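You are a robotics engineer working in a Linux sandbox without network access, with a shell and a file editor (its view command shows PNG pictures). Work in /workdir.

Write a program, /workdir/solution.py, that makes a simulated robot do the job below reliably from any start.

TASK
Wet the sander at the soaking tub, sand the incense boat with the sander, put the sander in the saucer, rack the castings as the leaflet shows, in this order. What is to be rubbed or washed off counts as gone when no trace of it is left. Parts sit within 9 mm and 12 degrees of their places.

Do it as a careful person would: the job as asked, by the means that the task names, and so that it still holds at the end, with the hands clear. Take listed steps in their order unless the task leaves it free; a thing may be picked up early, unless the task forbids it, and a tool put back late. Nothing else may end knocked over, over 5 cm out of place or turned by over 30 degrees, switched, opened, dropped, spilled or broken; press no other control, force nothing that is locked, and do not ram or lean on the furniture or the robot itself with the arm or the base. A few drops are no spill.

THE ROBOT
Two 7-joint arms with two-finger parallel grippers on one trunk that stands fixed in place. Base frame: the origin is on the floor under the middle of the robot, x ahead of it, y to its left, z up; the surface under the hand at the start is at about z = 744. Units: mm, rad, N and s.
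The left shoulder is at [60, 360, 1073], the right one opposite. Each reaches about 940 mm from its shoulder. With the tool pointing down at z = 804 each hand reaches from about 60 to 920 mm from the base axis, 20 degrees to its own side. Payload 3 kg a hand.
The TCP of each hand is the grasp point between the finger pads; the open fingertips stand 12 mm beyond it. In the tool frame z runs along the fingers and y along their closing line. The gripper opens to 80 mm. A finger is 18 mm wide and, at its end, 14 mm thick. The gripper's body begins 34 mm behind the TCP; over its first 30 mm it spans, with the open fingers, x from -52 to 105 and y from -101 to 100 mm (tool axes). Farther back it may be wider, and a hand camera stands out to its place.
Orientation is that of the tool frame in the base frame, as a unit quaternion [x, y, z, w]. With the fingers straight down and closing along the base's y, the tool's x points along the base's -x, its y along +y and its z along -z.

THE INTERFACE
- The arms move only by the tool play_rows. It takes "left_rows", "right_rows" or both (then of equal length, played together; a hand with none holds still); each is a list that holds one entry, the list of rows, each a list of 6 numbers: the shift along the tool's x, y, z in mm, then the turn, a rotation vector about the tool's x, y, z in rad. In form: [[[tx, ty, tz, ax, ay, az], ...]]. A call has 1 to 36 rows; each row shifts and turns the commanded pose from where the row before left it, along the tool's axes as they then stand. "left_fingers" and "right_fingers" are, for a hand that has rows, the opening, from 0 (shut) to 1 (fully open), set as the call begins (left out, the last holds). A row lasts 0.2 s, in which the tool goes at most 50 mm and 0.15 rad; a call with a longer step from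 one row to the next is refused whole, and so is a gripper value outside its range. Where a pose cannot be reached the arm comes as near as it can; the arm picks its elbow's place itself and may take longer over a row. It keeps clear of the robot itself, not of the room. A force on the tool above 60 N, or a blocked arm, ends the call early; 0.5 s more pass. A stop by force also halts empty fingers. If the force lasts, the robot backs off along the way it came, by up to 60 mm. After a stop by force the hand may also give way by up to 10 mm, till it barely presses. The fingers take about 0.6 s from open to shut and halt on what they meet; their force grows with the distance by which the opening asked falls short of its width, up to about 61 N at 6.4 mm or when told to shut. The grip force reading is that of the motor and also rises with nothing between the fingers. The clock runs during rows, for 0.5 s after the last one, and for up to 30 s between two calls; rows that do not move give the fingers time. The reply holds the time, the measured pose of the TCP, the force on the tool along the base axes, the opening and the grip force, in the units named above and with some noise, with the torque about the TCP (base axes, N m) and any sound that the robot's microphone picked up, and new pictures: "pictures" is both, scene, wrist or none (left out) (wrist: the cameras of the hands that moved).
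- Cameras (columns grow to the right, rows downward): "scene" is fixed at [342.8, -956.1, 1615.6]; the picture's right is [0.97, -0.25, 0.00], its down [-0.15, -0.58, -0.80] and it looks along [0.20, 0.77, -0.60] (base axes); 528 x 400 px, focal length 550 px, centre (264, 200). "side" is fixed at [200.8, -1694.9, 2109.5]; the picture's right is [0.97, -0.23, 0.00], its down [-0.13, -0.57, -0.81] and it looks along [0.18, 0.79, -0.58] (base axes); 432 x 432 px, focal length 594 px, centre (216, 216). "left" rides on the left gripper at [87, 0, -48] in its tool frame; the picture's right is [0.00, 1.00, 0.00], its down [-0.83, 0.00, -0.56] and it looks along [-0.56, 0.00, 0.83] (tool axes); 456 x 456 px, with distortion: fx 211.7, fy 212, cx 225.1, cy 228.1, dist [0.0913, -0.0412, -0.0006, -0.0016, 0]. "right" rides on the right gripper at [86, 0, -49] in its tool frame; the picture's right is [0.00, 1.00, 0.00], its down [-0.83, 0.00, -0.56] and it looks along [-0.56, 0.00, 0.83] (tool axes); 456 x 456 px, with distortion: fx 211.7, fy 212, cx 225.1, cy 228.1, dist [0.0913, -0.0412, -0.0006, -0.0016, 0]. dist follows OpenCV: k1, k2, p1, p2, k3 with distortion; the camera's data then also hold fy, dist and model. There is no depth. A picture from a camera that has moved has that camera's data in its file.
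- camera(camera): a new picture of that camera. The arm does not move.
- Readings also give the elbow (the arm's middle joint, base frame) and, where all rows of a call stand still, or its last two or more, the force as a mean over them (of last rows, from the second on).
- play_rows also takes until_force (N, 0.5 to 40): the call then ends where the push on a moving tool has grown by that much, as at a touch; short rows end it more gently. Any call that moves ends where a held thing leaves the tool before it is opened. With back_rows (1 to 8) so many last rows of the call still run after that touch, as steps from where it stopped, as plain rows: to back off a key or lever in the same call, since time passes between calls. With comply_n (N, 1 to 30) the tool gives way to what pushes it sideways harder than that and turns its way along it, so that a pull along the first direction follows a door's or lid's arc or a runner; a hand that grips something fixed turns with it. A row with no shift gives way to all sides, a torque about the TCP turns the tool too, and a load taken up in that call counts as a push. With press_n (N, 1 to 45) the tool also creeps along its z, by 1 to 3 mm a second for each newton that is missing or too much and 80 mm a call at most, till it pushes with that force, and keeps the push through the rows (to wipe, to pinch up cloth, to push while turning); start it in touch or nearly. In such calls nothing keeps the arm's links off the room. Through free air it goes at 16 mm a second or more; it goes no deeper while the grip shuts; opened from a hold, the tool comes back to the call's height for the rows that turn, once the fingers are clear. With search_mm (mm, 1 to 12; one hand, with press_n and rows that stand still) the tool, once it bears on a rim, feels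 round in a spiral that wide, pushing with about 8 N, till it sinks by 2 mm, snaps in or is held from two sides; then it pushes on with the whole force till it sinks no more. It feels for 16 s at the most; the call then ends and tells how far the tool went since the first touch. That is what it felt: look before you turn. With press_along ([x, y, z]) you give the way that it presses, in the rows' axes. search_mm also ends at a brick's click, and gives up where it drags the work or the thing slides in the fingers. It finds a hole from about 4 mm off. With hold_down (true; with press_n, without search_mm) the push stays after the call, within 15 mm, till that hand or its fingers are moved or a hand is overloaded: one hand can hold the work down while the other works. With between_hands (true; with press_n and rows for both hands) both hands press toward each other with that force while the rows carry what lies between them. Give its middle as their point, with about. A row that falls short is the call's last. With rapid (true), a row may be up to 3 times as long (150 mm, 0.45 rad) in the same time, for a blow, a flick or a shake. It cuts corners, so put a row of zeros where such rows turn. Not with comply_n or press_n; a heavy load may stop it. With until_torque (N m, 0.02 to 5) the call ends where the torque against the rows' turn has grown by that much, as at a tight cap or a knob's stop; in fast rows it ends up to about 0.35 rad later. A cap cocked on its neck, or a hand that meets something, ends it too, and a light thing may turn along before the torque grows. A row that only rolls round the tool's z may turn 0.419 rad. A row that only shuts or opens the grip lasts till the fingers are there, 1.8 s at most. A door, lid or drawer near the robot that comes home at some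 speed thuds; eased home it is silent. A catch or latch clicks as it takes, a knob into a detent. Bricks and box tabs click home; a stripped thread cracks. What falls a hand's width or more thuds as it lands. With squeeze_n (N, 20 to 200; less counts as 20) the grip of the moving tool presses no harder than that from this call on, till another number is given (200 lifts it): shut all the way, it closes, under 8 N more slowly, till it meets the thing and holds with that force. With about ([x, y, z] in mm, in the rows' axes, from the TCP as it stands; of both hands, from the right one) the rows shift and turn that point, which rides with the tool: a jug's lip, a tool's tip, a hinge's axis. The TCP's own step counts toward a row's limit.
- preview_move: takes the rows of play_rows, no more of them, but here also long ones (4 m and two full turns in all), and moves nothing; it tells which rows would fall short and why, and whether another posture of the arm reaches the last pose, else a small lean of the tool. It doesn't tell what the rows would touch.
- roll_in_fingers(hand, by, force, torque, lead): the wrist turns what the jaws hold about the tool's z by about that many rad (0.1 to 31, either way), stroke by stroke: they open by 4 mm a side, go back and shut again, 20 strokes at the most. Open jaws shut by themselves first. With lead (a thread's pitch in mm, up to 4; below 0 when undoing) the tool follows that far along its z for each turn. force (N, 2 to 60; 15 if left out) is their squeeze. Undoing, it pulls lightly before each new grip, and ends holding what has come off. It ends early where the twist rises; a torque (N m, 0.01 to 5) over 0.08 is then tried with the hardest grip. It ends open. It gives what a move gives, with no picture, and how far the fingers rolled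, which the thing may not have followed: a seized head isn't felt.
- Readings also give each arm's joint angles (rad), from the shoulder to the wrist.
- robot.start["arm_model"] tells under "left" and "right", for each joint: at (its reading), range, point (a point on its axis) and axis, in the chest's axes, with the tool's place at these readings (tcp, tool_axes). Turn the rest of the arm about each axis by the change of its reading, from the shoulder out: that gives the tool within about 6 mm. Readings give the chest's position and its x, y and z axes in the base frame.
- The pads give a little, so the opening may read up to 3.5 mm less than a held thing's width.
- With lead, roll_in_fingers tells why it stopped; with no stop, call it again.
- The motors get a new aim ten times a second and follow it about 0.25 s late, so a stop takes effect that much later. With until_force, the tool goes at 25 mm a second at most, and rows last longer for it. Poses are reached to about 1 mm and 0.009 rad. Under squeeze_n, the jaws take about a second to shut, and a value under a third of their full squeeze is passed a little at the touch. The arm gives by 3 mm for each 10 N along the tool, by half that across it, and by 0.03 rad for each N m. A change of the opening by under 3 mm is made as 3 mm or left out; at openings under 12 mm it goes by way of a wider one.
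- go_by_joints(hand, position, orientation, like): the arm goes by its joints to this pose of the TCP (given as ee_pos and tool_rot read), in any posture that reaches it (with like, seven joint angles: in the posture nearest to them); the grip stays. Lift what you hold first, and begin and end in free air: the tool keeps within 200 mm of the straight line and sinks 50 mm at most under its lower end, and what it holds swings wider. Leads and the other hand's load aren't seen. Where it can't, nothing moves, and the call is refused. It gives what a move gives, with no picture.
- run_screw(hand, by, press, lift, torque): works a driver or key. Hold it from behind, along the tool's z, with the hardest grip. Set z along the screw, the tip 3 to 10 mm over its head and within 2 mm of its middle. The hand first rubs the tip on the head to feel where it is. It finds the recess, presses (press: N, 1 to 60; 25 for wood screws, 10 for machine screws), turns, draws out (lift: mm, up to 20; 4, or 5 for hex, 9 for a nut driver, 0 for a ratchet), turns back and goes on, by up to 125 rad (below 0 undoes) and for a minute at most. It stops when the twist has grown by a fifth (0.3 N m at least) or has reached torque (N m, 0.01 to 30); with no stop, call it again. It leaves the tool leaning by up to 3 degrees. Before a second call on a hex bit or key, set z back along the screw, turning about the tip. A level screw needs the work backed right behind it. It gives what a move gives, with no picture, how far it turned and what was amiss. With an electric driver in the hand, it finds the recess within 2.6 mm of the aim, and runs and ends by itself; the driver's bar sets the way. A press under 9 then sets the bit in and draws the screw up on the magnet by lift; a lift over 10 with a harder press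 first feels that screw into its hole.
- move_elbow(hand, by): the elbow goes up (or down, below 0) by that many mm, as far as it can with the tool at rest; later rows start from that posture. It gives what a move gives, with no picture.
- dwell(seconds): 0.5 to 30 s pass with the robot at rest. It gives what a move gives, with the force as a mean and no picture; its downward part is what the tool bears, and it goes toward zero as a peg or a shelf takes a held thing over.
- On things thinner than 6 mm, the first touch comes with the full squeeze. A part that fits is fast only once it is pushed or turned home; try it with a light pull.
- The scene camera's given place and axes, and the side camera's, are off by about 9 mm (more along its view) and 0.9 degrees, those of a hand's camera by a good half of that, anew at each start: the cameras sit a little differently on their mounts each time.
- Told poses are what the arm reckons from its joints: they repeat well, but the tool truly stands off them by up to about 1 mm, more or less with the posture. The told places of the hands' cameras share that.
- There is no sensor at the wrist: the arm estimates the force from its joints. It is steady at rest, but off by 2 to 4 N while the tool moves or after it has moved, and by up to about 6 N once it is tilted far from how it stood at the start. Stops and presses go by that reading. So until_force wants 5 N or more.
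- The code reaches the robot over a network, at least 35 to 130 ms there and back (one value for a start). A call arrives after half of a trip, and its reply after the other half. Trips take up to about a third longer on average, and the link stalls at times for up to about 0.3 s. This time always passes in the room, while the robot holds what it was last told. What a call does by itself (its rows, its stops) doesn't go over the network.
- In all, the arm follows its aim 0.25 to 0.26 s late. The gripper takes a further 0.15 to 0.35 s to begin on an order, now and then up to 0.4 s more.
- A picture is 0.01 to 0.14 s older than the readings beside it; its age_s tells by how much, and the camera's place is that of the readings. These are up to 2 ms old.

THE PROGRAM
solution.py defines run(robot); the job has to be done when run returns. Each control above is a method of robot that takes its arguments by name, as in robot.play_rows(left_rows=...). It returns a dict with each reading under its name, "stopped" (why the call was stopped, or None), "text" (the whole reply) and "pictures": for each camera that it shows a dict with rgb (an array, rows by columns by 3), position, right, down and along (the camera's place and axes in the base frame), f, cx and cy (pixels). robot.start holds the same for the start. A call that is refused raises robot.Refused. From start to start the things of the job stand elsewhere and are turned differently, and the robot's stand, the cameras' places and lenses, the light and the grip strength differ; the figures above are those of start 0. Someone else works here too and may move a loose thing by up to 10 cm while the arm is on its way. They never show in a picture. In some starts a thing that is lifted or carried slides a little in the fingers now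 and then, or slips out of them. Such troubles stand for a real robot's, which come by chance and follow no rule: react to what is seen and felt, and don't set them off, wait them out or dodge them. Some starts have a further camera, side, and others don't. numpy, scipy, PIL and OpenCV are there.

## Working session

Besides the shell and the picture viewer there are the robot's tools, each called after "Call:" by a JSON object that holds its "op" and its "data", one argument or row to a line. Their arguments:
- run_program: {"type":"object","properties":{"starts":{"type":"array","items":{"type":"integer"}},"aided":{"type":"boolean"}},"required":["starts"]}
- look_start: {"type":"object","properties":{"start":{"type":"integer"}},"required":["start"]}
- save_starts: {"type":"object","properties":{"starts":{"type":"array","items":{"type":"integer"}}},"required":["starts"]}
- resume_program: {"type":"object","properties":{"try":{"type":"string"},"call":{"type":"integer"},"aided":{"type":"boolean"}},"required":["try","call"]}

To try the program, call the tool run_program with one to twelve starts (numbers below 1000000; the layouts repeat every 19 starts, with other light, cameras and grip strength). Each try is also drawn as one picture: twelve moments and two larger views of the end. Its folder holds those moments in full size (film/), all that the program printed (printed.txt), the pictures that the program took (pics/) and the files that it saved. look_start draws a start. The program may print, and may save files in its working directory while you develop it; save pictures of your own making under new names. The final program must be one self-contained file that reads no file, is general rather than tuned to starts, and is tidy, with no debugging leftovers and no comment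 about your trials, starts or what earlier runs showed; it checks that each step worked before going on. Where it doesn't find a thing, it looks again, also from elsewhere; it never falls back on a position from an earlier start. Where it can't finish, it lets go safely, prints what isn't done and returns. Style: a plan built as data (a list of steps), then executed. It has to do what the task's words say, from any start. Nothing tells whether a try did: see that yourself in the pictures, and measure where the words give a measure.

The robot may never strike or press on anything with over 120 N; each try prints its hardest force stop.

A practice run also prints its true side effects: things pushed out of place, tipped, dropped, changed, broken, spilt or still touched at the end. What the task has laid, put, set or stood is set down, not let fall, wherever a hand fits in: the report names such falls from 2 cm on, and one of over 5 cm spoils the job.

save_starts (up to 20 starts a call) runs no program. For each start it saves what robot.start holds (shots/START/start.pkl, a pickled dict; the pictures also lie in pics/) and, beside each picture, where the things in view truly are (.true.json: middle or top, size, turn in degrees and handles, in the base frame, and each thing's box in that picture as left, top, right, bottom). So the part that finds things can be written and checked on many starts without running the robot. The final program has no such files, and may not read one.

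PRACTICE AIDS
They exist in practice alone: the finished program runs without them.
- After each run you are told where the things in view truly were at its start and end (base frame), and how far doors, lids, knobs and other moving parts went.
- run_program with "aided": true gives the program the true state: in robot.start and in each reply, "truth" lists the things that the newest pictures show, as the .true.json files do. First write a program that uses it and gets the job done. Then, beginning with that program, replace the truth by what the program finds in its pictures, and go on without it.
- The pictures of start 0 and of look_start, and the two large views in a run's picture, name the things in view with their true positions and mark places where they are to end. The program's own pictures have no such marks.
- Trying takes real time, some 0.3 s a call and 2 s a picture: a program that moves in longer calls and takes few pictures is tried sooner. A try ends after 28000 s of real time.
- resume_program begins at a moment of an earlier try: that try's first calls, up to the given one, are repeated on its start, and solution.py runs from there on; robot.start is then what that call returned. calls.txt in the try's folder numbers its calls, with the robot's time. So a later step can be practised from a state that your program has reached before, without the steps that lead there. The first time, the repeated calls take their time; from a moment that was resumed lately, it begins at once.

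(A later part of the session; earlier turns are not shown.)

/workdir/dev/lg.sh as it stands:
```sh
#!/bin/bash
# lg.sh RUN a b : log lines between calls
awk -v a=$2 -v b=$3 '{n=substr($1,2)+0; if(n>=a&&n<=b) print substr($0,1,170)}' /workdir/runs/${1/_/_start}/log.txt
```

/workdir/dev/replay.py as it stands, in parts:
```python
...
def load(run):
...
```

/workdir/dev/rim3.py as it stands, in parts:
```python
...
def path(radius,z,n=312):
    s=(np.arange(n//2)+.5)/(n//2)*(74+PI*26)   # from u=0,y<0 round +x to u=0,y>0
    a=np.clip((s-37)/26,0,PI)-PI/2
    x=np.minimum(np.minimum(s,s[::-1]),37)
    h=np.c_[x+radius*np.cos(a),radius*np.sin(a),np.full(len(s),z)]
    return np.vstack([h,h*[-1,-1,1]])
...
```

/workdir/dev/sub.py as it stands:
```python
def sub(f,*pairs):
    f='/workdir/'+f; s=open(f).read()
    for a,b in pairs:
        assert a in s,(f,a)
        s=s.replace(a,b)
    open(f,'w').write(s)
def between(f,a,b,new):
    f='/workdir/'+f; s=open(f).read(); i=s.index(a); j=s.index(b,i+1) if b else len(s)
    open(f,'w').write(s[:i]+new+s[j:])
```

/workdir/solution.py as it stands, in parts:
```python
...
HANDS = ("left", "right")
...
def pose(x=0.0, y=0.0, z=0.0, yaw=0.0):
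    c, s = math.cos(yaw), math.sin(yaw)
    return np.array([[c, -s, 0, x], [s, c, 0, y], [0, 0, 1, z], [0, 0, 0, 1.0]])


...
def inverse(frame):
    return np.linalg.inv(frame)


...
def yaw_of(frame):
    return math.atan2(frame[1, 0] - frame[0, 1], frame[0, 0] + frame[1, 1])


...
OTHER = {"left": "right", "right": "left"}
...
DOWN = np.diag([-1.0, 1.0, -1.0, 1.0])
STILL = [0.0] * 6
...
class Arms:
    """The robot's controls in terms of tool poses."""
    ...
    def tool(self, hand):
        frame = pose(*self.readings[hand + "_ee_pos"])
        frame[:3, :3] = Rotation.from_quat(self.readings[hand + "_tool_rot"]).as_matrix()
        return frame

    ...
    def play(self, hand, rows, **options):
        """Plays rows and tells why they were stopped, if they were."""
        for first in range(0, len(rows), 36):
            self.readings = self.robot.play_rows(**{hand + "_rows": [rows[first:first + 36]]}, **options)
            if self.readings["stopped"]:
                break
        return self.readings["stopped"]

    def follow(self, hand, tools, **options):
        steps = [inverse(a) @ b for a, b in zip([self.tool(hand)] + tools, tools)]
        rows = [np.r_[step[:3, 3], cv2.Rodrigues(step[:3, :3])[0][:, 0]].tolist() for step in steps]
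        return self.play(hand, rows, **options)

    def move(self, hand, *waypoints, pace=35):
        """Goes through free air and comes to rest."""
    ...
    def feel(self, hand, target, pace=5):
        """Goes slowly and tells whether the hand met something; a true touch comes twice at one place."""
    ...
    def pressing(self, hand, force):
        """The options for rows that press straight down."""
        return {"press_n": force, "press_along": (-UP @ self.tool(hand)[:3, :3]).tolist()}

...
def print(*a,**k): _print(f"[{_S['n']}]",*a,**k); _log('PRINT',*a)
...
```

```bash
cd /workdir; cat src/*.py > solution.py; cat >> solution.py <<'E'

import re
def run(robot):
    a=Arms(robot); h='left'; o='right'
    F=a.tool(o); F=pose(yaw=yaw_of(F@DOWN)); T=a.tool(h)
    def row(p,q):
        s=inverse(p)@q; return np.r_[s[:3, 3], cv2.Rodrigues(s[:3, :3])[0][:, 0]].tolist()
    def at(x,y,z): return pose(*F[:3,:3]@[x,y,z])@T
    for y in (0,-12,-24):
      for z in (20,10,0,-10):
        s=''; why=set()
        for x in range(0,-41,-4):
            t=robot.preview_move(left_rows=[[row(T,at(x,y,z))]])['text']; s+='x' if 'short' in t.split('\n')[0] or 'would meet' in t else '.'
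            why|=set(re.findall(r'would meet [a-z\' ]+',t))
        print(y,z,s,why)
    print(t)
    a.move(h,at(0,0,8))
    for x in range(0,-37,-6):
        print(x,a.follow(h,[at(x,0,8)]),[l for l in a.readings['text'].split('\n') if 'would' in l])
    a.move(h,at(0,0,8))
    print('fast',a.follow(h,[at(-9,0,8),at(-18,0,8),at(-18,0,8),at(-9,0,8),at(0,0,8)]),[l for l in a.readings['text'].split('\n') if 'would' in l])
    robot.play_rows(left_rows=[[STILL]],pictures='both')
E
sed -n 122,128p runs/026_start21/calls.txt
```

```text
122 328.1 s play_rows
123 329.1 s play_rows
124 332.0 s play_rows
125 333.4 s play_rows
126 334.3 s play_rows
127 335.5 s play_rows
128 337.0 s play_rows
```

Call:
{"op": "resume_program", "data": {
  "try": "026_start21",
  "call": 125,
  "aided": true
}}

```text
start 21: the program ran to its end; ended at 361 s after 143 calls; force stops 0; side effects: drain boat is still touched; wet block is still touched; picture: runs/027_start21/film.png
truly, at the start (base frame, mm): sander middle [552.0, 19.0, 766.0], turned 152.0 degrees; soaking tub middle [626.0, 256.0, 787.0], turned 100.0 degrees; incense boat middle [762.0, 40.0, 756.0], turned -122.0 degrees; saucer top [561.0, -114.0, 749.0], turned -97.0 degrees; peg drainer middle [760.0, -237.0, 782.0], turned -88.0 degrees; taper pot middle [695.0, 215.0, 784.0], turned 100.0 degrees; taper pot middle [666.0, 325.0, 784.0], turned 100.0 degrees; cube pot middle [557.0, 297.0, 772.0], turned 100.0 degrees; six-sided pot middle [585.0, 187.0, 777.0], turned 100.0 degrees; saucer middle [561.0, -114.0, 754.0], turned 83.0 degrees
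truly, at the end (base frame, mm): sander middle [615.0, 49.0, 794.0], turned -91.0 degrees; soaking tub middle [626.0, 256.0, 787.0], turned 100.0 degrees; incense boat middle [625.0, 1.0, 756.0], turned -91.0 degrees; saucer top [561.0, -114.0, 749.0], turned -97.0 degrees; peg drainer middle [760.0, -237.0, 782.0], turned -88.0 degrees; taper pot middle [695.0, 215.0, 784.0], turned 100.0 degrees; taper pot middle [667.0, 325.0, 784.0], turned 100.0 degrees; cube pot middle [557.0, 297.0, 772.0], turned 100.0 degrees; six-sided pot middle [585.0, 187.0, 777.0], turned 100.0 degrees; saucer middle [561.0, -114.0, 754.0], turned 83.0 degrees; drainer leaflet middle [960.0, 28.0, 878.0], turned -81.0 degrees
0 20 ........... set()
0 10 ........... set()
0 0 ........... set()
0 -10 ........... set()
-12 20 ........... set()
-12 10 ........... set()
-12 0 ........... set()
-12 -10 ........... set()
-24 20 ........... set()
-24 10 ........... set()
-24 0 ........... set()
-24 -10 ........... set()
every row is in reach
0 None []
-6 None []
-12 None []
-18 None []
-24 None []
-30 None []
-36 None []
fast None []
```

```bash
cd /workdir; cat src/*.py > solution.py; cat > dev/exp_rub.py <<'E'

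import re
def run(robot):
    a=Arms(robot); h=min(HANDS,key=a.opening); o=OTHER[h]
    F=a.tool(o); F=pose(yaw=yaw_of(F@DOWN)); T=a.tool(h)
    def at(x,y,z): return pose(*F[:3,:3]@[x,y,z])@T
    def rub(label,x0,steps,press=True):
        a.move(h,at(x0,0,6)); a.feel(h,at(x0,0,-6),pace=2)
        rows=[np.r_[s*F[:3,0]@a.tool(h)[:3,:3],0,0,0].tolist() for s in steps]
        st=a.play(h,rows,**(a.pressing(h,10) if press else {}))
        print(label,x0,(st or '')[:80],[l[-110:] for l in a.readings['text'].split('\n') if 'would' in l],np.round((a.tool(h)[:3,3]-T[:3,3])@F[:3,:3],1),a.readings[h+'_force'])
    base=[-9,-9,0,9,9,0]
    rub('same',0,base*6); rub('same',0,base*6); rub('same',0,base*6)
    rub('still',0,[0]*12)
    rub('wait',0,[0]*6+base*5)
    rub('slow',0,[-1]*30)
    rub('out',-18,[9,9,0,-9,-9,0]*6)
    rub('plain',0,base*6,False)
    rub('far',8,base*6)
    rub('far',16,base*6)
E
cat dev/exp_rub.py >> solution.py
```

```text
(no output)
```

Call:
{"op": "resume_program", "data": {
  "try": "026_start21",
  "call": 125,
  "aided": true
}}

```text
start 21: the program ran to its end; ended at 438 s after 35 calls; force stops 0; side effects: drain boat is still touched; wet block is still touched; picture: runs/028_start21/film.png
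truly, at the start (base frame, mm): sander middle [552.0, 19.0, 766.0], turned 152.0 degrees; soaking tub middle [626.0, 256.0, 787.0], turned 100.0 degrees; incense boat middle [762.0, 40.0, 756.0], turned -122.0 degrees; saucer top [561.0, -114.0, 749.0], turned -97.0 degrees; peg drainer middle [760.0, -237.0, 782.0], turned -88.0 degrees; taper pot middle [695.0, 215.0, 784.0], turned 100.0 degrees; taper pot middle [666.0, 325.0, 784.0], turned 100.0 degrees; cube pot middle [557.0, 297.0, 772.0], turned 100.0 degrees; six-sided pot middle [585.0, 187.0, 777.0], turned 100.0 degrees; saucer middle [561.0, -114.0, 754.0], turned 83.0 degrees
truly, at the end (base frame, mm): sander middle [615.0, 65.0, 786.0], turned -91.0 degrees; soaking tub middle [626.0, 256.0, 787.0], turned 100.0 degrees; incense boat middle [625.0, 1.0, 756.0], turned -91.0 degrees; saucer top [561.0, -114.0, 749.0], turned -97.0 degrees; peg drainer middle [760.0, -237.0, 782.0], turned -88.0 degrees; taper pot middle [667.0, 325.0, 784.0], turned 100.0 degrees; cube pot middle [557.0, 297.0, 772.0], turned 100.0 degrees; saucer middle [561.0, -114.0, 754.0], turned 83.0 degrees; drainer leaflet middle [960.0, 28.0, 878.0], turned -81.0 degrees
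same 0  [] [ 0.1 -1.6 -0.1] [-1.4, -1.4, 7.8]
same 0  [] [-0.4  0.1 -0.2] [0.5, 0.0, 8.6]
same 0  [] [-0.7 -0.2 -0.1] [0.0, -2.0, 9.3]
still 0  [] [ 0.3 -0.6 -0.1] [0.8, 1.2, 9.2]
wait 0  [] [ 0.2 -0.1 -0.3] [-1.8, -1.5, 6.3]
slow 0  [] [-30.6  -0.5  -0.4] [-1.7, 1.7, 10.5]
out -18  [] [-18.2  -1.   -0.4] [-0.3, 2.2, 8.1]
plain 0  [] [ 0.4  1.5 -0.5] [-1.1, -0.5, -0.7]
far 8  [] [ 6.4 -1.2 -0.5] [0.0, -1.2, 7.4]
far 16  [] [16.4 -0.6 -0.8] [-0.4, -0.4, 10.1]
```

```bash
cd /workdir; cat src/*.py > solution.py; cat > dev/exp_rub.py <<'E'

import re
def run(robot):
    a=Arms(robot); h=min(HANDS,key=a.opening); o=OTHER[h]
    F=a.tool(o); F=pose(yaw=yaw_of(F@DOWN)); T=a.tool(h)
    def at(x,y,z): return pose(*F[:3,:3]@[x,y,z])@T
    def rub(label,x0,steps,press=True):
        if x0 is not None: a.move(h,at(x0,0,6)); a.feel(h,at(x0,0,-6),pace=2)
        rows=[np.r_[s*F[:3,0]@a.tool(h)[:3,:3],0,0,0].tolist() for s in steps]
        st=a.play(h,rows,**(a.pressing(h,10) if press else {}))
        print(label,x0,(st or '')[:80],[l[-110:] for l in a.readings['text'].split('\n') if 'would' in l],np.round((a.tool(h)[:3,3]-T[:3,3])@F[:3,:3],1),a.readings[h+'_force'],a.readings[h+'_joint angles'])
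    base=[-9,-9,0,9,9,0]
    print(a.readings[h+'_joint angles'])
    for k in range(3): rub('direct',None,base*6)
    rub('same',0,base*6); rub('same',0,base*6)
E
cat dev/exp_rub.py >> solution.py; python3 - <<'E'
import pickle,numpy as np
for r,i in(('21',126),('21',175),('20',156),('20',81)):
    s,l=pickle.load(open(f'/workdir/runs/026_start{r}/log.pkl','rb')); k,kw,o=l[i-1]
    print({a:(np.round(b[0][:3],2).tolist() if 'rows' in a else b) for a,b in kw.items()}); print(o['text'] if i<176 and r=='21' else '')
E
```

```text
{'left_rows': [[-8.74, 0.03, 2.16, 0.0, 0.0, 0.0], [-8.74, 0.03, 2.16, 0.0, 0.0, 0.0], [0.0, 0.0, 0.0, 0.0, 0.0, 0.0]], 'press_n': 10, 'press_along': [0.2400293523390396, 3.599060645169405e-05, 0.9707656301705258]}
t: 334.3
left_ee_pos: [614.6, 59.2, 796.7]
left_tool_rot: [0.706, 0.698, -0.086, 0.085]
left_force: [-0.9, 0.4, 0.3]
left_ft_torque: [-0.03, -0.36, 0.22]
left_gripper_width: 40.0
left_gripper_force: 34.4
left_joint angles: [0.234, 0.651, 0.243, 1.963, 0.175, 0.449, -1.312]
left_elbow: [304.0, 280.9, 1275.9]
right_ee_pos: [625.5, -38.7, 763.7]
right_tool_rot: [-0.686, 0.692, 0.159, 0.16]
right_force: [-1.1, 0.9, -0.3]
right_ft_torque: [-0.02, -0.26, -0.02]
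right_gripper_width: 54.6
right_gripper_force: 35.2
right_joint angles: [0.599, 0.759, -0.122, 1.833, 1.04, 0.557, -1.948]
right_elbow: [294.0, -211.9, 1246.1]
left joints allow a turn about the tool's z of: [3.142, 0.0]
chest position: [0.1, 0.1, 1072.9]
chest axes: [[1.0, 0.0, 0.0001], [0.0, 1.0, 0.0001], [-0.0001, -0.0001, 1.0]]
stops so far: 1
stopped in row 2 (left hand): the arm was blocked (arm near the other arm); the commanded pose is now the measured one
{'left_rows': [[-8.72, 0.04, 2.21, 0.0, 0.0, 0.0], [-8.72, 0.04, 2.21, 0.0, 0.0, 0.0], [0.0, 0.0, 0.0, 0.0, 0.0, 0.0]], 'press_n': 10, 'press_along': [0.2454401260903394, -0.0007100582247744347, 0.969411491742323]}
t: 454.1
left_ee_pos: [739.1, 14.1, 796.6]
left_tool_rot: [0.86, 0.496, -0.106, 0.061]
left_force: [-0.5, 2.0, 7.8]
left_ft_torque: [0.04, -0.26, 0.1]
left_gripper_width: 40.0
left_gripper_force: 35.2
left_joint angles: [0.182, 1.11, 0.389, 1.11, -0.127, 0.997, -1.656]
left_elbow: [366.0, 271.8, 1144.9]
left hand out of reach, approached as far as the arm can: row 2 (row 2: the arm would meet the robot's body; short by 4.0 mm and 0.0 rad)
right_ee_pos: [705.5, -65.2, 763.4]
right_tool_rot: [-0.487, 0.844, 0.113, 0.194]
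right_force: [-0.2, 0.3, -0.7]
right_ft_torque: [0.18, 0.1, 0.0]
right_gripper_width: 54.6
right_gripper_force: 34.8
right_joint angles: [0.311, 0.864, 0.148, 1.717, 0.679, 0.26, -1.293]
right_elbow: [335.0, -258.9, 1216.0]
left joints allow a turn about the tool's z of: [2.269, 0.0]
chest position: [-0.0, 0.2, 1072.9]
chest axes: [[1.0, 0.0, 0.0002], [0.0, 1.0, 0.0], [-0.0002, 0.0, 1.0]]
stops so far: 1
{'right_rows': [[-8.72, 0.08, 2.21, 0.0, 0.0, 0.0], [-8.72, 0.08, 2.21, 0.0, 0.0, 0.0], [0.0, 0.0, 0.0, 0.0, 0.0, 0.0]], 'press_n': 10, 'press_along': [0.24549487801900707, -0.001815056362803158, 0.9693961885817548]}

{'right_rows': [[-8.73, -0.04, 2.19, 0.0, 0.0, 0.0], [-8.73, -0.04, 2.19, 0.0, 0.0, 0.0], [0.0, 0.0, 0.0, 0.0, 0.0, 0.0]], 'press_n': 10, 'press_along': [0.24377191271425072, -0.0017005016479861579, 0.9698311001745517]}
```

Call:
{"op": "resume_program", "data": {
  "try": "026_start21",
  "call": 125,
  "aided": true
}}

```text
start 21: the program ran to its end; ended at 359 s after 10 calls; force stops 0; side effects: drain boat is still touched; wet block is still touched; picture: runs/029_start21/film.png
truly, at the start (base frame, mm): sander middle [552.0, 19.0, 766.0], turned 152.0 degrees; soaking tub middle [626.0, 256.0, 787.0], turned 100.0 degrees; incense boat middle [762.0, 40.0, 756.0], turned -122.0 degrees; saucer top [561.0, -114.0, 749.0], turned -97.0 degrees; peg drainer middle [760.0, -237.0, 782.0], turned -88.0 degrees; taper pot middle [695.0, 215.0, 784.0], turned 100.0 degrees; taper pot middle [666.0, 325.0, 784.0], turned 100.0 degrees; cube pot middle [557.0, 297.0, 772.0], turned 100.0 degrees; six-sided pot middle [585.0, 187.0, 777.0], turned 100.0 degrees; saucer middle [561.0, -114.0, 754.0], turned 83.0 degrees
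truly, at the end (base frame, mm): sander middle [615.0, 49.0, 786.0], turned -90.0 degrees; soaking tub middle [626.0, 256.0, 787.0], turned 100.0 degrees; incense boat middle [625.0, 1.0, 756.0], turned -91.0 degrees; saucer top [561.0, -114.0, 749.0], turned -97.0 degrees; peg drainer middle [760.0, -237.0, 782.0], turned -88.0 degrees; taper pot middle [667.0, 325.0, 784.0], turned 100.0 degrees; cube pot middle [557.0, 297.0, 772.0], turned 100.0 degrees; saucer middle [561.0, -114.0, 754.0], turned 83.0 degrees; drainer leaflet middle [960.0, 28.0, 878.0], turned -81.0 degrees
[0.232, 0.649, 0.244, 1.967, 0.175, 0.449, -1.316]
direct None stopped in row 2 (left hand): the arm was blocked (arm near the other arm); the  [] [-1.7 -0.4  0. ] [-1.0, 0.2, 0.4] [0.234, 0.653, 0.244, 1.962, 0.173, 0.45, -1.311]
direct None stopped in row 3 (left hand): the arm was blocked (arm near the other arm); the  [] [-10.2  -1.2   0.1] [-0.1, -0.2, 0.3] [0.197, 0.67, 0.291, 1.944, 0.099, 0.452, -1.25]
direct None stopped in row 3 (left hand): the arm was blocked (arm near the other arm); the  [] [-19.7  -2.4  -0.2] [-0.4, -0.7, 0.5] [0.159, 0.693, 0.34, 1.927, 0.021, 0.456, -1.183]
same 0  [] [-0.6 -1.7 -0.2] [0.0, -0.9, 7.8] [0.108, 0.677, 0.363, 1.962, 0.005, 0.44, -1.204]
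same 0  [] [-0.4 -0.5 -0.3] [-1.4, -1.9, 9.3] [0.099, 0.677, 0.37, 1.965, -0.012, 0.443, -1.185]
```

Call:
{"op": "resume_program", "data": {
  "try": "026_start21",
  "call": 174,
  "aided": true
}}

```text
start 21: the program ran to its end; ended at 478 s after 9 calls; force stops 0; side effects: drain boat is still touched; wet block is still touched; picture: runs/030_start21/film.png
truly, at the start (base frame, mm): sander middle [552.0, 19.0, 766.0], turned 152.0 degrees; soaking tub middle [626.0, 256.0, 787.0], turned 100.0 degrees; incense boat middle [762.0, 40.0, 756.0], turned -122.0 degrees; saucer top [561.0, -114.0, 749.0], turned -97.0 degrees; peg drainer middle [760.0, -237.0, 782.0], turned -88.0 degrees; taper pot middle [695.0, 215.0, 784.0], turned 100.0 degrees; taper pot middle [666.0, 325.0, 784.0], turned 100.0 degrees; cube pot middle [557.0, 297.0, 772.0], turned 100.0 degrees; six-sided pot middle [585.0, 187.0, 777.0], turned 100.0 degrees; saucer middle [561.0, -114.0, 754.0], turned 83.0 degrees
truly, at the end (base frame, mm): sander middle [739.0, 16.0, 787.0], turned -120.0 degrees; soaking tub middle [626.0, 256.0, 787.0], turned 100.0 degrees; incense boat middle [725.0, -30.0, 756.0], turned -121.0 degrees; saucer top [561.0, -114.0, 749.0], turned -97.0 degrees; peg drainer middle [760.0, -237.0, 782.0], turned -88.0 degrees; cube pot middle [557.0, 297.0, 772.0], turned 100.0 degrees; six-sided pot middle [585.0, 187.0, 777.0], turned 100.0 degrees; saucer middle [561.0, -114.0, 754.0], turned 83.0 degrees; drainer leaflet middle [960.0, 28.0, 878.0], turned -81.0 degrees; liner flask middle [776.0, -487.0, 800.0], turned -80.0 degrees
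[0.241, 1.091, 0.26, 1.1, 0.019, 1.007, -1.74]
direct None  ["roached as far as the arm can: row 2 (row 2: the arm would meet the robot's body; short by 4.0 mm and 0.0 rad)"] [-14.6  -0.8  -0.1] [-1.2, 1.8, 7.1] [0.169, 1.114, 0.41, 1.112, -0.15, 0.997, -1.648]
direct None  ["roached as far as the arm can: row 1 (row 1: the arm would meet the robot's body; short by 2.0 mm and 0.0 rad)"] [-21.7  -0.9   0. ] [-0.8, 1.1, 6.6] [0.089, 1.155, 0.564, 1.112, -0.325, 1.011, -1.566]
direct None  ["roached as far as the arm can: row 1 (row 1: the arm would meet the robot's body; short by 2.0 mm and 0.0 rad)"] [-28.9  -0.5   0.1] [-0.3, 1.3, 7.8] [-0.002, 1.227, 0.752, 1.107, -0.543, 1.049, -1.47]
same 0  [] [ 0.6 -0.4  0.2] [-0.7, -1.6, 8.1] [-0.026, 1.223, 0.73, 1.091, -0.503, 1.054, -1.529]
same 0  [] [0.7 0.  0. ] [-0.2, -0.5, 7.7] [-0.01, 1.215, 0.705, 1.086, -0.476, 1.054, -1.538]
```

```bash
cd /workdir; python3 - <<'E'
import sys; sys.path.insert(0,'dev')
from sub import *
sub('dev/exp_rub.py',("""    for k in range(3): rub('direct',None,base*6)
    rub('same',0,base*6); rub('same',0,base*6)
""","""    a.move(h,at(0,0,10),at(-28,0,10),at(0,0,10),pace=10); print(a.readings[h+'_joint angles'],[l[-110:] for l in a.readings['text'].split('\\n') if 'would' in l])
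    for k in range(3): rub('same',0,base*6)
"""))
E
cat src/*.py dev/exp_rub.py > solution.py
```

```text
(no output)
```

Call:
{"op": "resume_program", "data": {
  "try": "026_start21",
  "call": 174,
  "aided": true
}}

```text
start 21: the program ran to its end; ended at 490 s after 12 calls; force stops 0; side effects: drain boat is still touched; wet block is still touched; picture: runs/031_start21/film.png
truly, at the start (base frame, mm): sander middle [552.0, 19.0, 766.0], turned 152.0 degrees; soaking tub middle [626.0, 256.0, 787.0], turned 100.0 degrees; incense boat middle [762.0, 40.0, 756.0], turned -122.0 degrees; saucer top [561.0, -114.0, 749.0], turned -97.0 degrees; peg drainer middle [760.0, -237.0, 782.0], turned -88.0 degrees; taper pot middle [695.0, 215.0, 784.0], turned 100.0 degrees; taper pot middle [666.0, 325.0, 784.0], turned 100.0 degrees; cube pot middle [557.0, 297.0, 772.0], turned 100.0 degrees; six-sided pot middle [585.0, 187.0, 777.0], turned 100.0 degrees; saucer middle [561.0, -114.0, 754.0], turned 83.0 degrees
truly, at the end (base frame, mm): sander middle [739.0, 16.0, 786.0], turned -120.0 degrees; soaking tub middle [626.0, 256.0, 787.0], turned 100.0 degrees; incense boat middle [725.0, -29.0, 756.0], turned -120.0 degrees; saucer top [561.0, -114.0, 749.0], turned -97.0 degrees; peg drainer middle [760.0, -237.0, 782.0], turned -88.0 degrees; cube pot middle [557.0, 297.0, 772.0], turned 100.0 degrees; six-sided pot middle [585.0, 187.0, 777.0], turned 100.0 degrees; saucer middle [561.0, -114.0, 754.0], turned 83.0 degrees; drainer leaflet middle [960.0, 28.0, 878.0], turned -81.0 degrees; liner flask middle [776.0, -487.0, 800.0], turned -80.0 degrees
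[0.241, 1.091, 0.26, 1.1, 0.019, 1.007, -1.74]
[0.035, 1.154, 0.611, 1.108, -0.368, 1.044, -1.571] []
same 0  [] [ 0.2 -1.7 -0.2] [-1.2, -0.3, 9.5] [0.049, 1.18, 0.595, 1.08, -0.351, 1.035, -1.588]
same 0  [] [ 0.7 -0.4  0.1] [-0.2, -0.8, 8.0] [0.052, 1.175, 0.585, 1.084, -0.335, 1.037, -1.6]
same 0  [] [-1.1 -0.2 -0.2] [-0.2, -2.1, 9.3] [0.061, 1.164, 0.569, 1.096, -0.325, 1.026, -1.592]
```

Call:
{"op": "resume_program", "data": {
  "try": "026_start21",
  "call": 273,
  "aided": true
}}

```text
start 21: the program ran to its end; ended at 727 s after 11 calls; force stops 0; side effects: drain boat is still touched; wet block is still touched; picture: runs/032_start21/film.png
truly, at the start (base frame, mm): sander middle [552.0, 19.0, 766.0], turned 152.0 degrees; soaking tub middle [626.0, 256.0, 787.0], turned 100.0 degrees; incense boat middle [762.0, 40.0, 756.0], turned -122.0 degrees; saucer top [561.0, -114.0, 749.0], turned -97.0 degrees; peg drainer middle [760.0, -237.0, 782.0], turned -88.0 degrees; taper pot middle [695.0, 215.0, 784.0], turned 100.0 degrees; taper pot middle [666.0, 325.0, 784.0], turned 100.0 degrees; cube pot middle [557.0, 297.0, 772.0], turned 100.0 degrees; six-sided pot middle [585.0, 187.0, 777.0], turned 100.0 degrees; saucer middle [561.0, -114.0, 754.0], turned 83.0 degrees
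truly, at the end (base frame, mm): sander middle [536.0, 72.0, 786.0], turned -104.0 degrees; soaking tub middle [626.0, 256.0, 787.0], turned 100.0 degrees; incense boat middle [534.0, 20.0, 756.0], turned -105.0 degrees; saucer top [561.0, -114.0, 749.0], turned -97.0 degrees; peg drainer middle [760.0, -237.0, 782.0], turned -88.0 degrees; taper pot middle [695.0, 215.0, 784.0], turned 100.0 degrees; cube pot middle [557.0, 297.0, 772.0], turned 100.0 degrees; six-sided pot middle [585.0, 187.0, 777.0], turned 100.0 degrees; saucer middle [561.0, -114.0, 754.0], turned 83.0 degrees; drainer leaflet middle [960.0, 28.0, 878.0], turned -81.0 degrees
[-0.072, 0.567, 0.524, 2.225, -0.089, 0.386, -1.368]
[-0.243, 0.606, 0.679, 2.225, -0.309, 0.424, -1.208] []
same 0  [] [-0.9 -1.7 -0.3] [2.0, -1.9, 8.5] [-0.222, 0.632, 0.653, 2.211, -0.326, 0.405, -1.201]
same 0  [] [ 0.5  0.  -0.1] [-1.3, -1.9, 9.7] [-0.229, 0.63, 0.656, 2.218, -0.328, 0.401, -1.203]
same 0  [] [-0.5 -0.  -0.1] [-0.6, -2.4, 9.1] [-0.23, 0.63, 0.66, 2.22, -0.326, 0.396, -1.197]
```

Call:
{"op": "resume_program", "data": {
  "try": "026_start20",
  "call": 155,
  "aided": true
}}

```text
start 20: the program ran to its end; ended at 495 s after 13 calls; force stops 0; side effects: drain boat is still touched; wet block is still touched; picture: runs/033_start20/film.png
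truly, at the start (base frame, mm): sander middle [493.0, -41.0, 764.0], turned 56.0 degrees; soaking tub middle [569.0, 205.0, 786.0], turned 92.0 degrees; incense boat middle [624.0, -93.0, 754.0], turned -26.0 degrees; saucer top [479.0, -272.0, 748.0], turned 89.0 degrees; peg drainer middle [668.0, -370.0, 780.0], turned 2.0 degrees; taper pot middle [632.0, 155.0, 782.0], turned 92.0 degrees; taper pot middle [619.0, 267.0, 782.0], turned 92.0 degrees; cube pot middle [507.0, 254.0, 770.0], turned 92.0 degrees; six-sided pot middle [520.0, 142.0, 775.0], turned 92.0 degrees; saucer middle [479.0, -272.0, 752.0], turned -91.0 degrees; liner flask middle [616.0, -552.0, 798.0], turned -88.0 degrees; soap pump middle [707.0, -590.0, 806.0], turned -88.0 degrees; drainer leaflet middle [862.0, -39.0, 877.0], turned -85.0 degrees; pump stand middle [717.0, -589.0, 783.0], turned -88.0 degrees
truly, at the end (base frame, mm): sander middle [586.0, -160.0, 785.0], turned 59.0 degrees; soaking tub middle [569.0, 205.0, 786.0], turned 92.0 degrees; incense boat middle [598.0, -112.0, 755.0], turned 59.0 degrees; saucer top [479.0, -272.0, 748.0], turned 89.0 degrees; peg drainer middle [668.0, -370.0, 780.0], turned 2.0 degrees; taper pot middle [632.0, 155.0, 782.0], turned 92.0 degrees; taper pot middle [619.0, 267.0, 782.0], turned 92.0 degrees; cube pot middle [507.0, 254.0, 770.0], turned 92.0 degrees; six-sided pot middle [520.0, 142.0, 775.0], turned 92.0 degrees; saucer middle [479.0, -272.0, 752.0], turned -91.0 degrees; drainer leaflet middle [862.0, -39.0, 877.0], turned -85.0 degrees; liner flask middle [616.0, -552.0, 798.0], turned -88.0 degrees; pump stand middle [717.0, -589.0, 783.0], turned -88.0 degrees; soap pump middle [707.0, -590.0, 806.0], turned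 -88.0 degrees
[0.274, 0.487, 0.105, 2.281, 0.531, 0.209, -1.185]
[0.134, 0.466, 0.22, 2.306, 0.326, 0.202, -1.028] []
same 0  [] [-1.1  0.9 -0.4] [0.9, 1.0, 8.4] [0.112, 0.499, 0.237, 2.293, 0.302, 0.18, -1.018]
same 0  [] [-0.2  0.2  0. ] [2.0, 1.2, 8.3] [0.087, 0.501, 0.258, 2.299, 0.279, 0.176, -1.005]
same 0  [] [ 0.5  0.5 -0.3] [3.8, 0.4, 7.2] [0.08, 0.501, 0.262, 2.302, 0.25, 0.173, -0.979]
```

```bash
cd /workdir; for s in 20 21 22 23 24 25 26 27 28 29; do echo "== $s"; grep -E "stock|mounts" runs/026_start$s/log.txt | cut -c1-420 | sed -E 's/\.[0-9]([,)])/\1/g' | grep -v "^\[2[0-9].*mounts" | head -7; done
```

```text
== 20
[11 t22] stock level 745.0 tub(574,197,745,3)0.59 leafl(861,-39,745,-85)0.95 drain(668,-370,745,2)0.79 sauce(478,-271,745,89)0.81 sande(492,-41,745,56)0.88 boat(623,-93,745,-26)0.85 cube (507,251,749,-178)0.83 taper(618,265,749,-172)0.77 six-s(521,138,749,-147)0.76 secon(631,152,749,10)0.72
[11 t22] mounts [ 2.2 -1.6 -4.2 -2.   6.2 -1.1] [0. 0. 0. 0. 0. 0.]
[22 t75] stock level 744.4 tub(567,204,744,177)0.83 leafl(860,-39,744,-85)0.94 drain(668,-370,744,2)0.79 sauce(478,-271,744,89)0.77 sande(491,-41,744,56)0.88 boat(622,-92,744,-26)0.84 cube (505,253,748,-178)0.81 taper(617,267,748,-170)0.81 six-s(518,141,748,-148)0.84 secon(631,154,748,13)0.82
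[34 t112] stock level 744.4 tub(568,204,744,177)0.81 leafl(860,-39,744,-85)0.91 drain(668,-370,744,2)0.77 sauce(478,-271,744,89)0.77 sande(491,-41,744,56)0.86 boat(622,-92,744,-26)0.83 cube (505,253,748,-178)0.81 taper(617,266,748,-170)0.81 six-s(518,141,748,-148)0.83 secon(631,154,748,14)0.81
[34 t112] mounts [ 2.  -2.2 -4.3 -2.9  7.5 -2.7] [ 1.2 -1.2 -1.8 -2.   2.8 -0.3]
== 21
[11 t20] stock level 745.8 tub(625,250,745,180)0.69 leafl(961,26,745,-81)0.89 drain(760,-238,745,-88)0.89 sauce(561,-114,745,-98)0.89 sande(552,19,745,151)0.93 boat(761,37,745,-123)0.76 taper(667,322,749,176)0.89 six-s(586,185,749,42)0.84 secon(695,212,749,14)0.81 cube (711,271,749,42)0.71
[11 t20] mounts [ 3.8  3.8  3.9  1.7 -1.4  1.1] [0. 0. 0. 0. 0. 0.]
[22 t74] stock level 746.1 tub(625,256,746,-180)0.84 leafl(961,28,746,-81)0.91 drain(761,-238,746,-88)0.85 sauce(560,-114,746,-97)0.81 sande(552,19,746,151)0.92 boat(761,39,746,-122)0.79 taper(666,325,750,179)0.84 six-s(585,186,750,39)0.86 secon(695,215,750,15)0.81 cube (710,273,750,43)0.19
[36 t112] stock level 746.0 tub(625,256,746,180)0.83 leafl(961,28,746,-81)0.88 drain(760,-238,746,-88)0.83 sauce(560,-114,746,-97)0.81 sande(552,19,746,151)0.92 boat(761,39,746,-122)0.79 taper(666,325,750,-177)0.82 six-s(585,186,750,39)0.85 secon(695,215,750,15)0.79 cube (710,273,750,44)0.16
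[36 t112] mounts [ 3.7  3.4  3.8 -0.1  0.  -1.2] [-2.7  2.4 -0.7 -2.4  5.9 -1.9]
== 22
[11 t20] stock level 731.6 tub(727,197,731,-0)0.69 leafl(1029,-65,731,-86)0.92 drain(834,-339,731,-91)0.84 sauce(645,-234,731,-94)0.84 sande(635,-33,731,174)0.92 boat(805,-55,731,34)0.83 taper(770,270,735,-177)0.87 cube (660,242,735,-172)0.86 six-s(688,133,735,41)0.87 secon(797,159,735,-158)0.75
[11 t20] mounts [-1.2  1.3  5.5 -4.8 -0.  -2.3] [0. 0. 0. 0. 0. 0.]
[22 t73] stock level 731.8 tub(730,202,731,-0)0.76 leafl(1029,-66,731,-86)0.93 drain(834,-340,731,-91)0.79 sauce(645,-235,731,-94)0.71 sande(635,-33,731,174)0.90 boat(805,-54,731,34)0.81 taper(771,270,735,-178)0.87 cube (661,243,735,-170)0.81 six-s(688,133,735,38)0.80 secon(798,160,735,-161)0.77
[34 t107] stock level 731.8 tub(730,202,731,3)0.76 leafl(1029,-66,731,-86)0.90 drain(833,-339,731,-91)0.78 sauce(645,-234,731,-94)0.72 sande(635,-33,731,174)0.89 boat(805,-54,731,34)0.83 taper(771,271,735,-179)0.84 cube (661,243,735,-171)0.80 six-s(688,133,735,39)0.79 secon(798,160,735,-164)0.76
[34 t107] mounts [-0.8  1.2  5.5 -5.4 -1.  -1.7] [-0.   1.1  9.7  3.9  4.  -1.8]
== 23
[12 t25] stock level 745.6 tub(611,21,745,-16)0.44 leafl(840,-256,745,-102)0.91 drain(579,-461,745,-108)0.81 sauce(379,-379,745,84)0.73 sande(489,-176,745,-151)0.77 boat(609,-226,745,136)0.88 cube (565,86,749,80)0.85 taper(677,77,749,8)0.85 secon(667,-34,749,12)0.75 six-s(555,-23,749,-159)0.70
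[12 t25] mounts [ 1.  -0.9  2.9  9.6 -6.6  1.8] [0. 0. 0. 0. 0. 0.]
[23 t79] stock level 745.7 tub(616,28,745,-176)0.87 leafl(841,-256,745,-102)0.93 drain(580,-462,745,-107)0.83 sauce(379,-380,745,85)0.75 sande(488,-176,745,-151)0.84 boat(609,-226,745,136)0.88 cube (564,89,749,80)0.84 taper(677,79,749,11)0.81 secon(667,-33,749,9)0.82 six-s(554,-23,749,-160)0.80
[34 t114] stock level 745.7 tub(616,27,745,-173)0.85 leafl(841,-257,745,-102)0.88 drain(580,-461,745,-107)0.79 sauce(379,-380,745,85)0.78 sande(488,-176,745,-150)0.82 boat(609,-226,745,136)0.88 cube (565,89,749,80)0.83 taper(677,79,749,12)0.80 secon(667,-33,749,9)0.80 six-s(554,-23,749,-160)0.80
[34 t114] mounts [ 0.8 -1.2  2.3  8.3 -6.   0.9] [-0.9  0.7 -0.6 -1.   0.4  6. ]
== 24
[11 t21] stock level 748.1 tub(601,295,748,0)0.57 leafl(947,50,748,-81)0.91 drain(730,-180,748,-93)0.87 sauce(538,-93,748,-78)0.87 sande(569,80,748,60)0.79 boat(730,77,748,20)0.82 cube (524,338,752,-173)0.88 six-s(555,230,752,-136)0.87 taper(633,369,752,-170)0.87 secon(663,260,752,-176)0.79
[11 t21] mounts [  2.8  -3.2 -18.6   5.   -0.5  -0.4] [0. 0. 0. 0. 0. 0.]
[22 t73] stock level 747.7 tub(587,299,747,-179)0.89 leafl(944,55,747,-80)0.91 drain(730,-178,747,-92)0.85 sauce(537,-94,747,-78)0.83 sande(565,79,747,60)0.83 boat(726,81,747,21)0.81 cube (517,337,751,-169)0.85 six-s(549,229,751,-139)0.89 taper(625,369,751,-171)0.84 secon(657,261,751,-177)0.85
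[36 t112] stock level 747.7 tub(587,299,747,179)0.85 leafl(944,56,747,-80)0.88 drain(730,-178,747,-92)0.83 sauce(537,-94,747,-78)0.84 sande(565,79,747,60)0.83 boat(726,81,747,21)0.81 cube (517,337,751,-169)0.84 six-s(549,229,751,-139)0.90 taper(625,370,751,-171)0.84 secon(657,261,751,-177)0.84
[36 t112] mounts [  1.8  -3.8 -17.8   3.4   5.7 -12.1] [ -4.6  -2.3   9.3   1.6 -10.4   5.6]
== 25
[11 t22] stock level 749.3 tub(542,288,749,-1)0.67 leafl(898,93,749,-79)0.86 drain(727,-171,749,-75)0.88 sauce(548,-143,749,101)0.92 sande(595,22,749,111)0.93 boat(723,53,749,-98)0.80 taper(583,356,753,-4)0.90 secon(609,246,753,11)0.78 six-s(614,283,753,-176)0.82 cube (619,308,753,-153)0.68
[11 t22] mounts [ 0.6 -0.4 -5.  -3.7  2.   0.4] [0. 0. 0. 0. 0. 0.]
[22 t74] stock level 749.9 tub(540,288,749,1)0.91 leafl(897,93,749,-79)0.90 drain(727,-171,749,-75)0.85 sauce(548,-144,749,101)0.86 sande(594,22,749,112)0.90 boat(722,54,749,-97)0.82 taper(582,357,753,-7)0.85 secon(608,246,753,11)0.86 six-s(612,283,753,-179)0.21 cube (617,304,753,-151)0.20
[35 t109] stock level 749.9 tub(540,289,749,3)0.88 leafl(897,94,749,-79)0.87 drain(727,-171,749,-75)0.84 sauce(548,-144,749,101)0.86 sande(594,22,749,112)0.89 boat(722,54,749,-97)0.84 taper(582,357,753,-6)0.84 secon(608,246,753,11)0.85 six-s(613,283,753,-179)0.18 cube (616,305,753,-153)0.19
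[35 t109] mounts [ 0.1 -0.1 -5.4 -3.8  3.7 -1.7] [ -2.6   1.4   0.   -7.4  -6.1 -10.1]
== 26
[11 t20] stock level 750.0 tub(592,119,750,6)0.58 leafl(878,-130,750,-93)0.87 drain(655,-405,750,-88)0.78 sauce(487,-339,750,-100)0.75 sande(622,-167,750,179)0.81 boat(560,-73,750,-176)0.87 taper(639,187,754,-177)0.83 cube (527,176,754,-179)0.81 six-s(538,63,754,-148)0.75 secon(650,74,754,179)0.64
[11 t20] mounts [ 3.2 -0.9 16.2  2.6  4.8 -3.2] [0. 0. 0. 0. 0. 0.]
[24 t76] stock level 750.2 tub(590,127,750,-178)0.80 leafl(880,-132,750,-94)0.90 drain(655,-407,750,-88)0.75 sauce(486,-339,750,-100)0.70 sande(623,-167,750,179)0.82 boat(560,-73,750,-176)0.87 taper(641,189,754,-173)0.83 cube (528,178,754,-179)0.81 six-s(539,65,754,-149)0.79 secon(652,76,754,179)0.77
[36 t112] stock level 750.3 tub(590,127,750,-174)0.80 leafl(880,-132,750,-94)0.86 drain(655,-406,750,-88)0.75 sauce(486,-340,750,-100)0.72 sande(623,-167,750,178)0.81 boat(560,-73,750,-176)0.86 taper(641,189,754,-174)0.81 cube (528,178,754,-179)0.81 six-s(539,65,754,-149)0.76 secon(652,76,754,178)0.75
[36 t112] mounts [ 2.9 -1.  15.   1.8  4.3  0. ] [ 1.5  1.7 -0.2 -7.5  0.1  1.8]
== 27
[11 t20] stock level 746.6 tub(723,85,746,175)0.59 leafl(993,-199,746,-97)0.86 drain(754,-396,746,-103)0.84 sauce(595,-300,746,90)0.81 sande(614,-123,746,-157)0.91 boat(745,-175,746,-31)0.81 taper(782,146,750,4)0.82 six-s(667,37,750,24)0.83 cube (670,149,750,-9)0.79 secon(780,34,750,-11)0.74
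[11 t20] mounts [-1.7 -0.1 -2.6  2.5  4.1 -1.3] [0. 0. 0. 0. 0. 0.]
[22 t74] stock level 745.8 tub(724,94,745,180)0.74 leafl(993,-198,745,-97)0.89 drain(755,-396,745,-103)0.81 sauce(595,-301,745,91)0.74 sande(614,-122,745,-157)0.92 boat(745,-174,745,-31)0.81 taper(783,149,749,4)0.83 six-s(666,38,749,24)0.83 cube (669,151,749,-6)0.79 secon(780,35,749,-6)0.80
[33 t109] stock level 745.8 tub(725,94,745,-180)0.74 leafl(993,-198,745,-97)0.85 drain(755,-396,745,-103)0.80 sauce(595,-301,745,91)0.75 sande(614,-122,745,-157)0.91 boat(745,-174,745,-31)0.81 taper(783,149,749,3)0.83 six-s(666,38,749,23)0.81 cube (670,152,749,-6)0.79 secon(780,35,749,-7)0.78
[33 t109] mounts [-1.6 -1.  -2.6  1.1  4.7 -2.7] [ 2.5  1.2 -5.6  8.5 10.9  4.1]
== 28
[12 t24] stock level 741.5 tub(686,21,741,-179)0.47 leafl(312,603,741,100)0.80 drain(702,-483,741,-97)0.82 sauce(535,-357,741,87)0.78 sande(581,-214,741,-21)0.89 boat(735,-294,741,-3)0.84 taper(739,87,745,-175)0.87 cube (626,82,745,177)0.83 six-s(630,-28,745,28)0.77 secon(742,-25,745,5)0.78
[12 t24] mounts [-1.7  4.   5.8  1.4  1.  -8.5] [0. 0. 0. 0. 0. 0.]
[33 t102] stock level 741.2 tub(685,30,741,0)0.87 leafl(957,-291,741,-93)0.92 drain(703,-483,741,-97)0.83 sauce(535,-358,741,87)0.81 sande(581,-214,741,-21)0.89 boat(735,-294,741,-3)0.82 taper(744,-24,745,2)0.83 six-s(630,-28,745,-154)0.80 secon(740,88,745,-170)0.80 cube (627,85,745,-4)0.78
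[33 t102] mounts [-2.4  3.9  5.   1.2  2.8 -8.6] [0. 0. 0. 0. 0. 0.]
[44 t155] stock level 741.3 tub(685,30,741,2)0.88 leafl(957,-291,741,-93)0.92 drain(703,-484,741,-97)0.82 sauce(535,-359,741,87)0.73 sande(581,-214,741,-21)0.89 boat(735,-294,741,-3)0.83 taper(743,-24,745,3)0.83 six-s(630,-28,745,-154)0.83 secon(740,88,745,-170)0.82 cube (627,85,745,-4)0.80
[44 t155] mounts [-2.2  3.8  5.1  0.7  2.5 -9.1] [ 3.7 -2.7  9.2 -6.3  3.7  9.1]
[56 t190] stock level 741.3 tub(685,30,741,2)0.88 leafl(957,-292,741,-93)0.90 drain(702,-483,741,-97)0.79 sauce(535,-358,741,87)0.75 sande(581,-214,741,-21)0.90 boat(735,-294,741,-3)0.82 taper(743,-24,745,2)0.82 six-s(630,-28,745,-154)0.81 secon(740,88,745,-172)0.81 cube (627,85,745,-4)0.80
== 29
[11 t21] stock level 731.1 tub(531,211,731,-180)0.67 leafl(852,49,731,-74)0.89 drain(679,-250,731,-71)0.88 sauce(520,-338,731,99)0.78 sande(473,-95,731,178)0.92 boat(582,-40,731,57)0.85 taper(559,286,735,0)0.91 secon(597,180,735,179)0.81 six-s(601,209,735,5)0.76 cube (600,230,735,33)0.57
[11 t21] mounts [-0.1  2.8 -3.3 -0.1 -4.7  2.2] [0. 0. 0. 0. 0. 0.]
[22 t75] stock level 730.3 tub(526,218,730,-178)0.82 leafl(854,49,730,-74)0.89 drain(680,-251,730,-71)0.82 sauce(519,-338,730,99)0.72 sande(472,-94,730,178)0.89 boat(583,-39,730,57)0.82 taper(560,291,734,0)0.78 secon(599,183,734,175)0.81 six-s(602,211,734,5)0.20 cube (596,233,734,31)0.23
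[34 t112] stock level 730.5 tub(526,217,730,-178)0.80 leafl(853,49,730,-74)0.84 drain(680,-251,730,-71)0.80 sauce(520,-338,730,99)0.72 sande(473,-95,730,178)0.88 boat(583,-39,730,57)0.80 taper(560,290,734,3)0.77 secon(598,183,734,177)0.77 six-s(601,212,734,5)0.21 cube (595,231,734,28)0.21
[34 t112] mounts [-0.2  2.5 -3.4 -0.8 -4.4  2.5] [-2.8  2.2  8.4 -9.7 -3.7 -2.7]
```

```bash
cd /workdir; dev/lg.sh 026_27 171 253 | cut -c1-170 | head -40; dev/lg.sh 026_25 236 275 | cut -c1-170;  dev/lg.sh 026_21 290 304 | cut -c1-170
```

```text
[175 t447]   in hand sander  [-1.5, 0.1, 0.8] 5.3 
[179 t455]   lowered 1.3 [1.2, 0.7, 2.1]
[183 t460]     search boat (718.1,-289.0,763.8,-97) 0.38
[183 t460]   confirm boat False (616.1,-150.0,745.8,-30) 0.01 
[187 t473]     search sander (674.3,-25.0,749.8,142) 0.36
[187 t473]   confirm sander False (716.6,-120.8,745.8,90) 0.05 
[187 t473]     search boat (663.9,4.7,749.8,-36) 0.38
[189 t477]     search six-sided pot (808.9,184.7,749.8,6) 0.0
[189 t477]   confirm six-sided pot False (666.9,38.7,749.8,23) 0.04 
[189 t477]     search boat (590.3,-304.1,749.3,-90) 0.31
[191 t483]     search boat (594.8,-287.3,749.3,88) 0.31
[195 t494]     search boat (594.2,-287.0,749.3,89) 0.37
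[206 t520]     search boat (593.5,-302.3,749.3,-89) 0.25
[206 t520]   inspect boat False False False False
[208 t532]     search boat (802.4,171.1,749.8,46) 0.27
[210 t540]     search boat (802.5,171.2,749.8,46) 0.42
[222 t569]     search boat (822.0,129.4,749.8,156) 0.15
[222 t569]   inspect boat False False False False
[227 t587]     search boat False 0.0
[227 t587] PRINT draw the hands back: the boat is nowhere to be seen
[236 t606]     search boat (639.4,190.3,749.8,-127) 0.21
[238 t610]     search boat (806.6,41.9,749.8,13) 0.3
[242 t623]     search boat (534.1,-396.6,745.8,160) 0.81
[250 t640]     search boat (533.6,-398.2,745.8,160) 0.79
[250 t640]   inspect boat True (533.6,-398.2,745.8,160) 0.79 
[253 t653] PRINT Not done: sand the incense boat; put the sander in the saucer; rack the incense boat; rack a taper pot; rack the other taper pot; rack the cube pot; rack
[253 t653] end cpu 88
[237 t670]     search cube pot (499.1,214.4,753.9,9) 0.34
[237 t670]   confirm cube pot False (616.9,305.1,753.9,-153) 0.08 
[237 t670]     search six-sided pot (498.4,220.2,753.9,40) 0.71
[245 t690]     search six-sided pot (498.6,220.1,753.9,38) 0.81
[245 t690]     search six-sided pot (483.9,194.1,778.9,91) T90 0.21
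[245 t690]     search six-sided pot (498.2,219.6,807.9,90) T180 0.56
[245 t690]   inspect six-sided pot True (498.6,220.1,753.9,38) 0.82 
[245 t690] PRINT rack a taper pot: the six-sided pot is not where it was
[252 t706] take left taper pot w50 z-3 l10
[254 t712]     search cube pot (473.5,320.7,753.9,-172) 0.32
[254 t712]   confirm cube pot False (616.9,305.1,753.9,-153) 0.05 
[256 t716]     search cube pot False 0.0
[258 t720]     search cube pot (471.5,330.8,753.9,-172) 0.7
[268 t743]     search cube pot (472.0,330.3,753.9,8) 0.84
[268 t743]     search cube pot (448.9,327.8,777.9,-173) T90 0.39
[268 t743]     search cube pot (471.7,330.0,797.9,14) T180 0.53
[268 t743]   inspect cube pot True (472.0,330.3,753.9,98) 0.84 
[268 t743] PRINT rack a taper pot: the cube pot is not where it was
[275 t759] take left taper pot w50 z-14 l20
[290 t728]   in hand boat  [-0.1, -0.6, 0.6] 0.7 
[294 t736]   lowered 0.7 [-0.5, 1.4, -0.1]
[298 t742]   confirm boat True (694.5,10.4,746.0,-75) 0.94 
[303 t755]   in hand sander  [0.2, 0.0, -0.4] 0.1 
[303 t755]     search cube pot (556.7,296.3,750.0,-170) 0.85
[303 t755]   confirm cube pot True (556.7,296.3,750.0,-170) 0.85 
[303 t755] PRINT sand the incense boat: the cube pot is not where it was
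```

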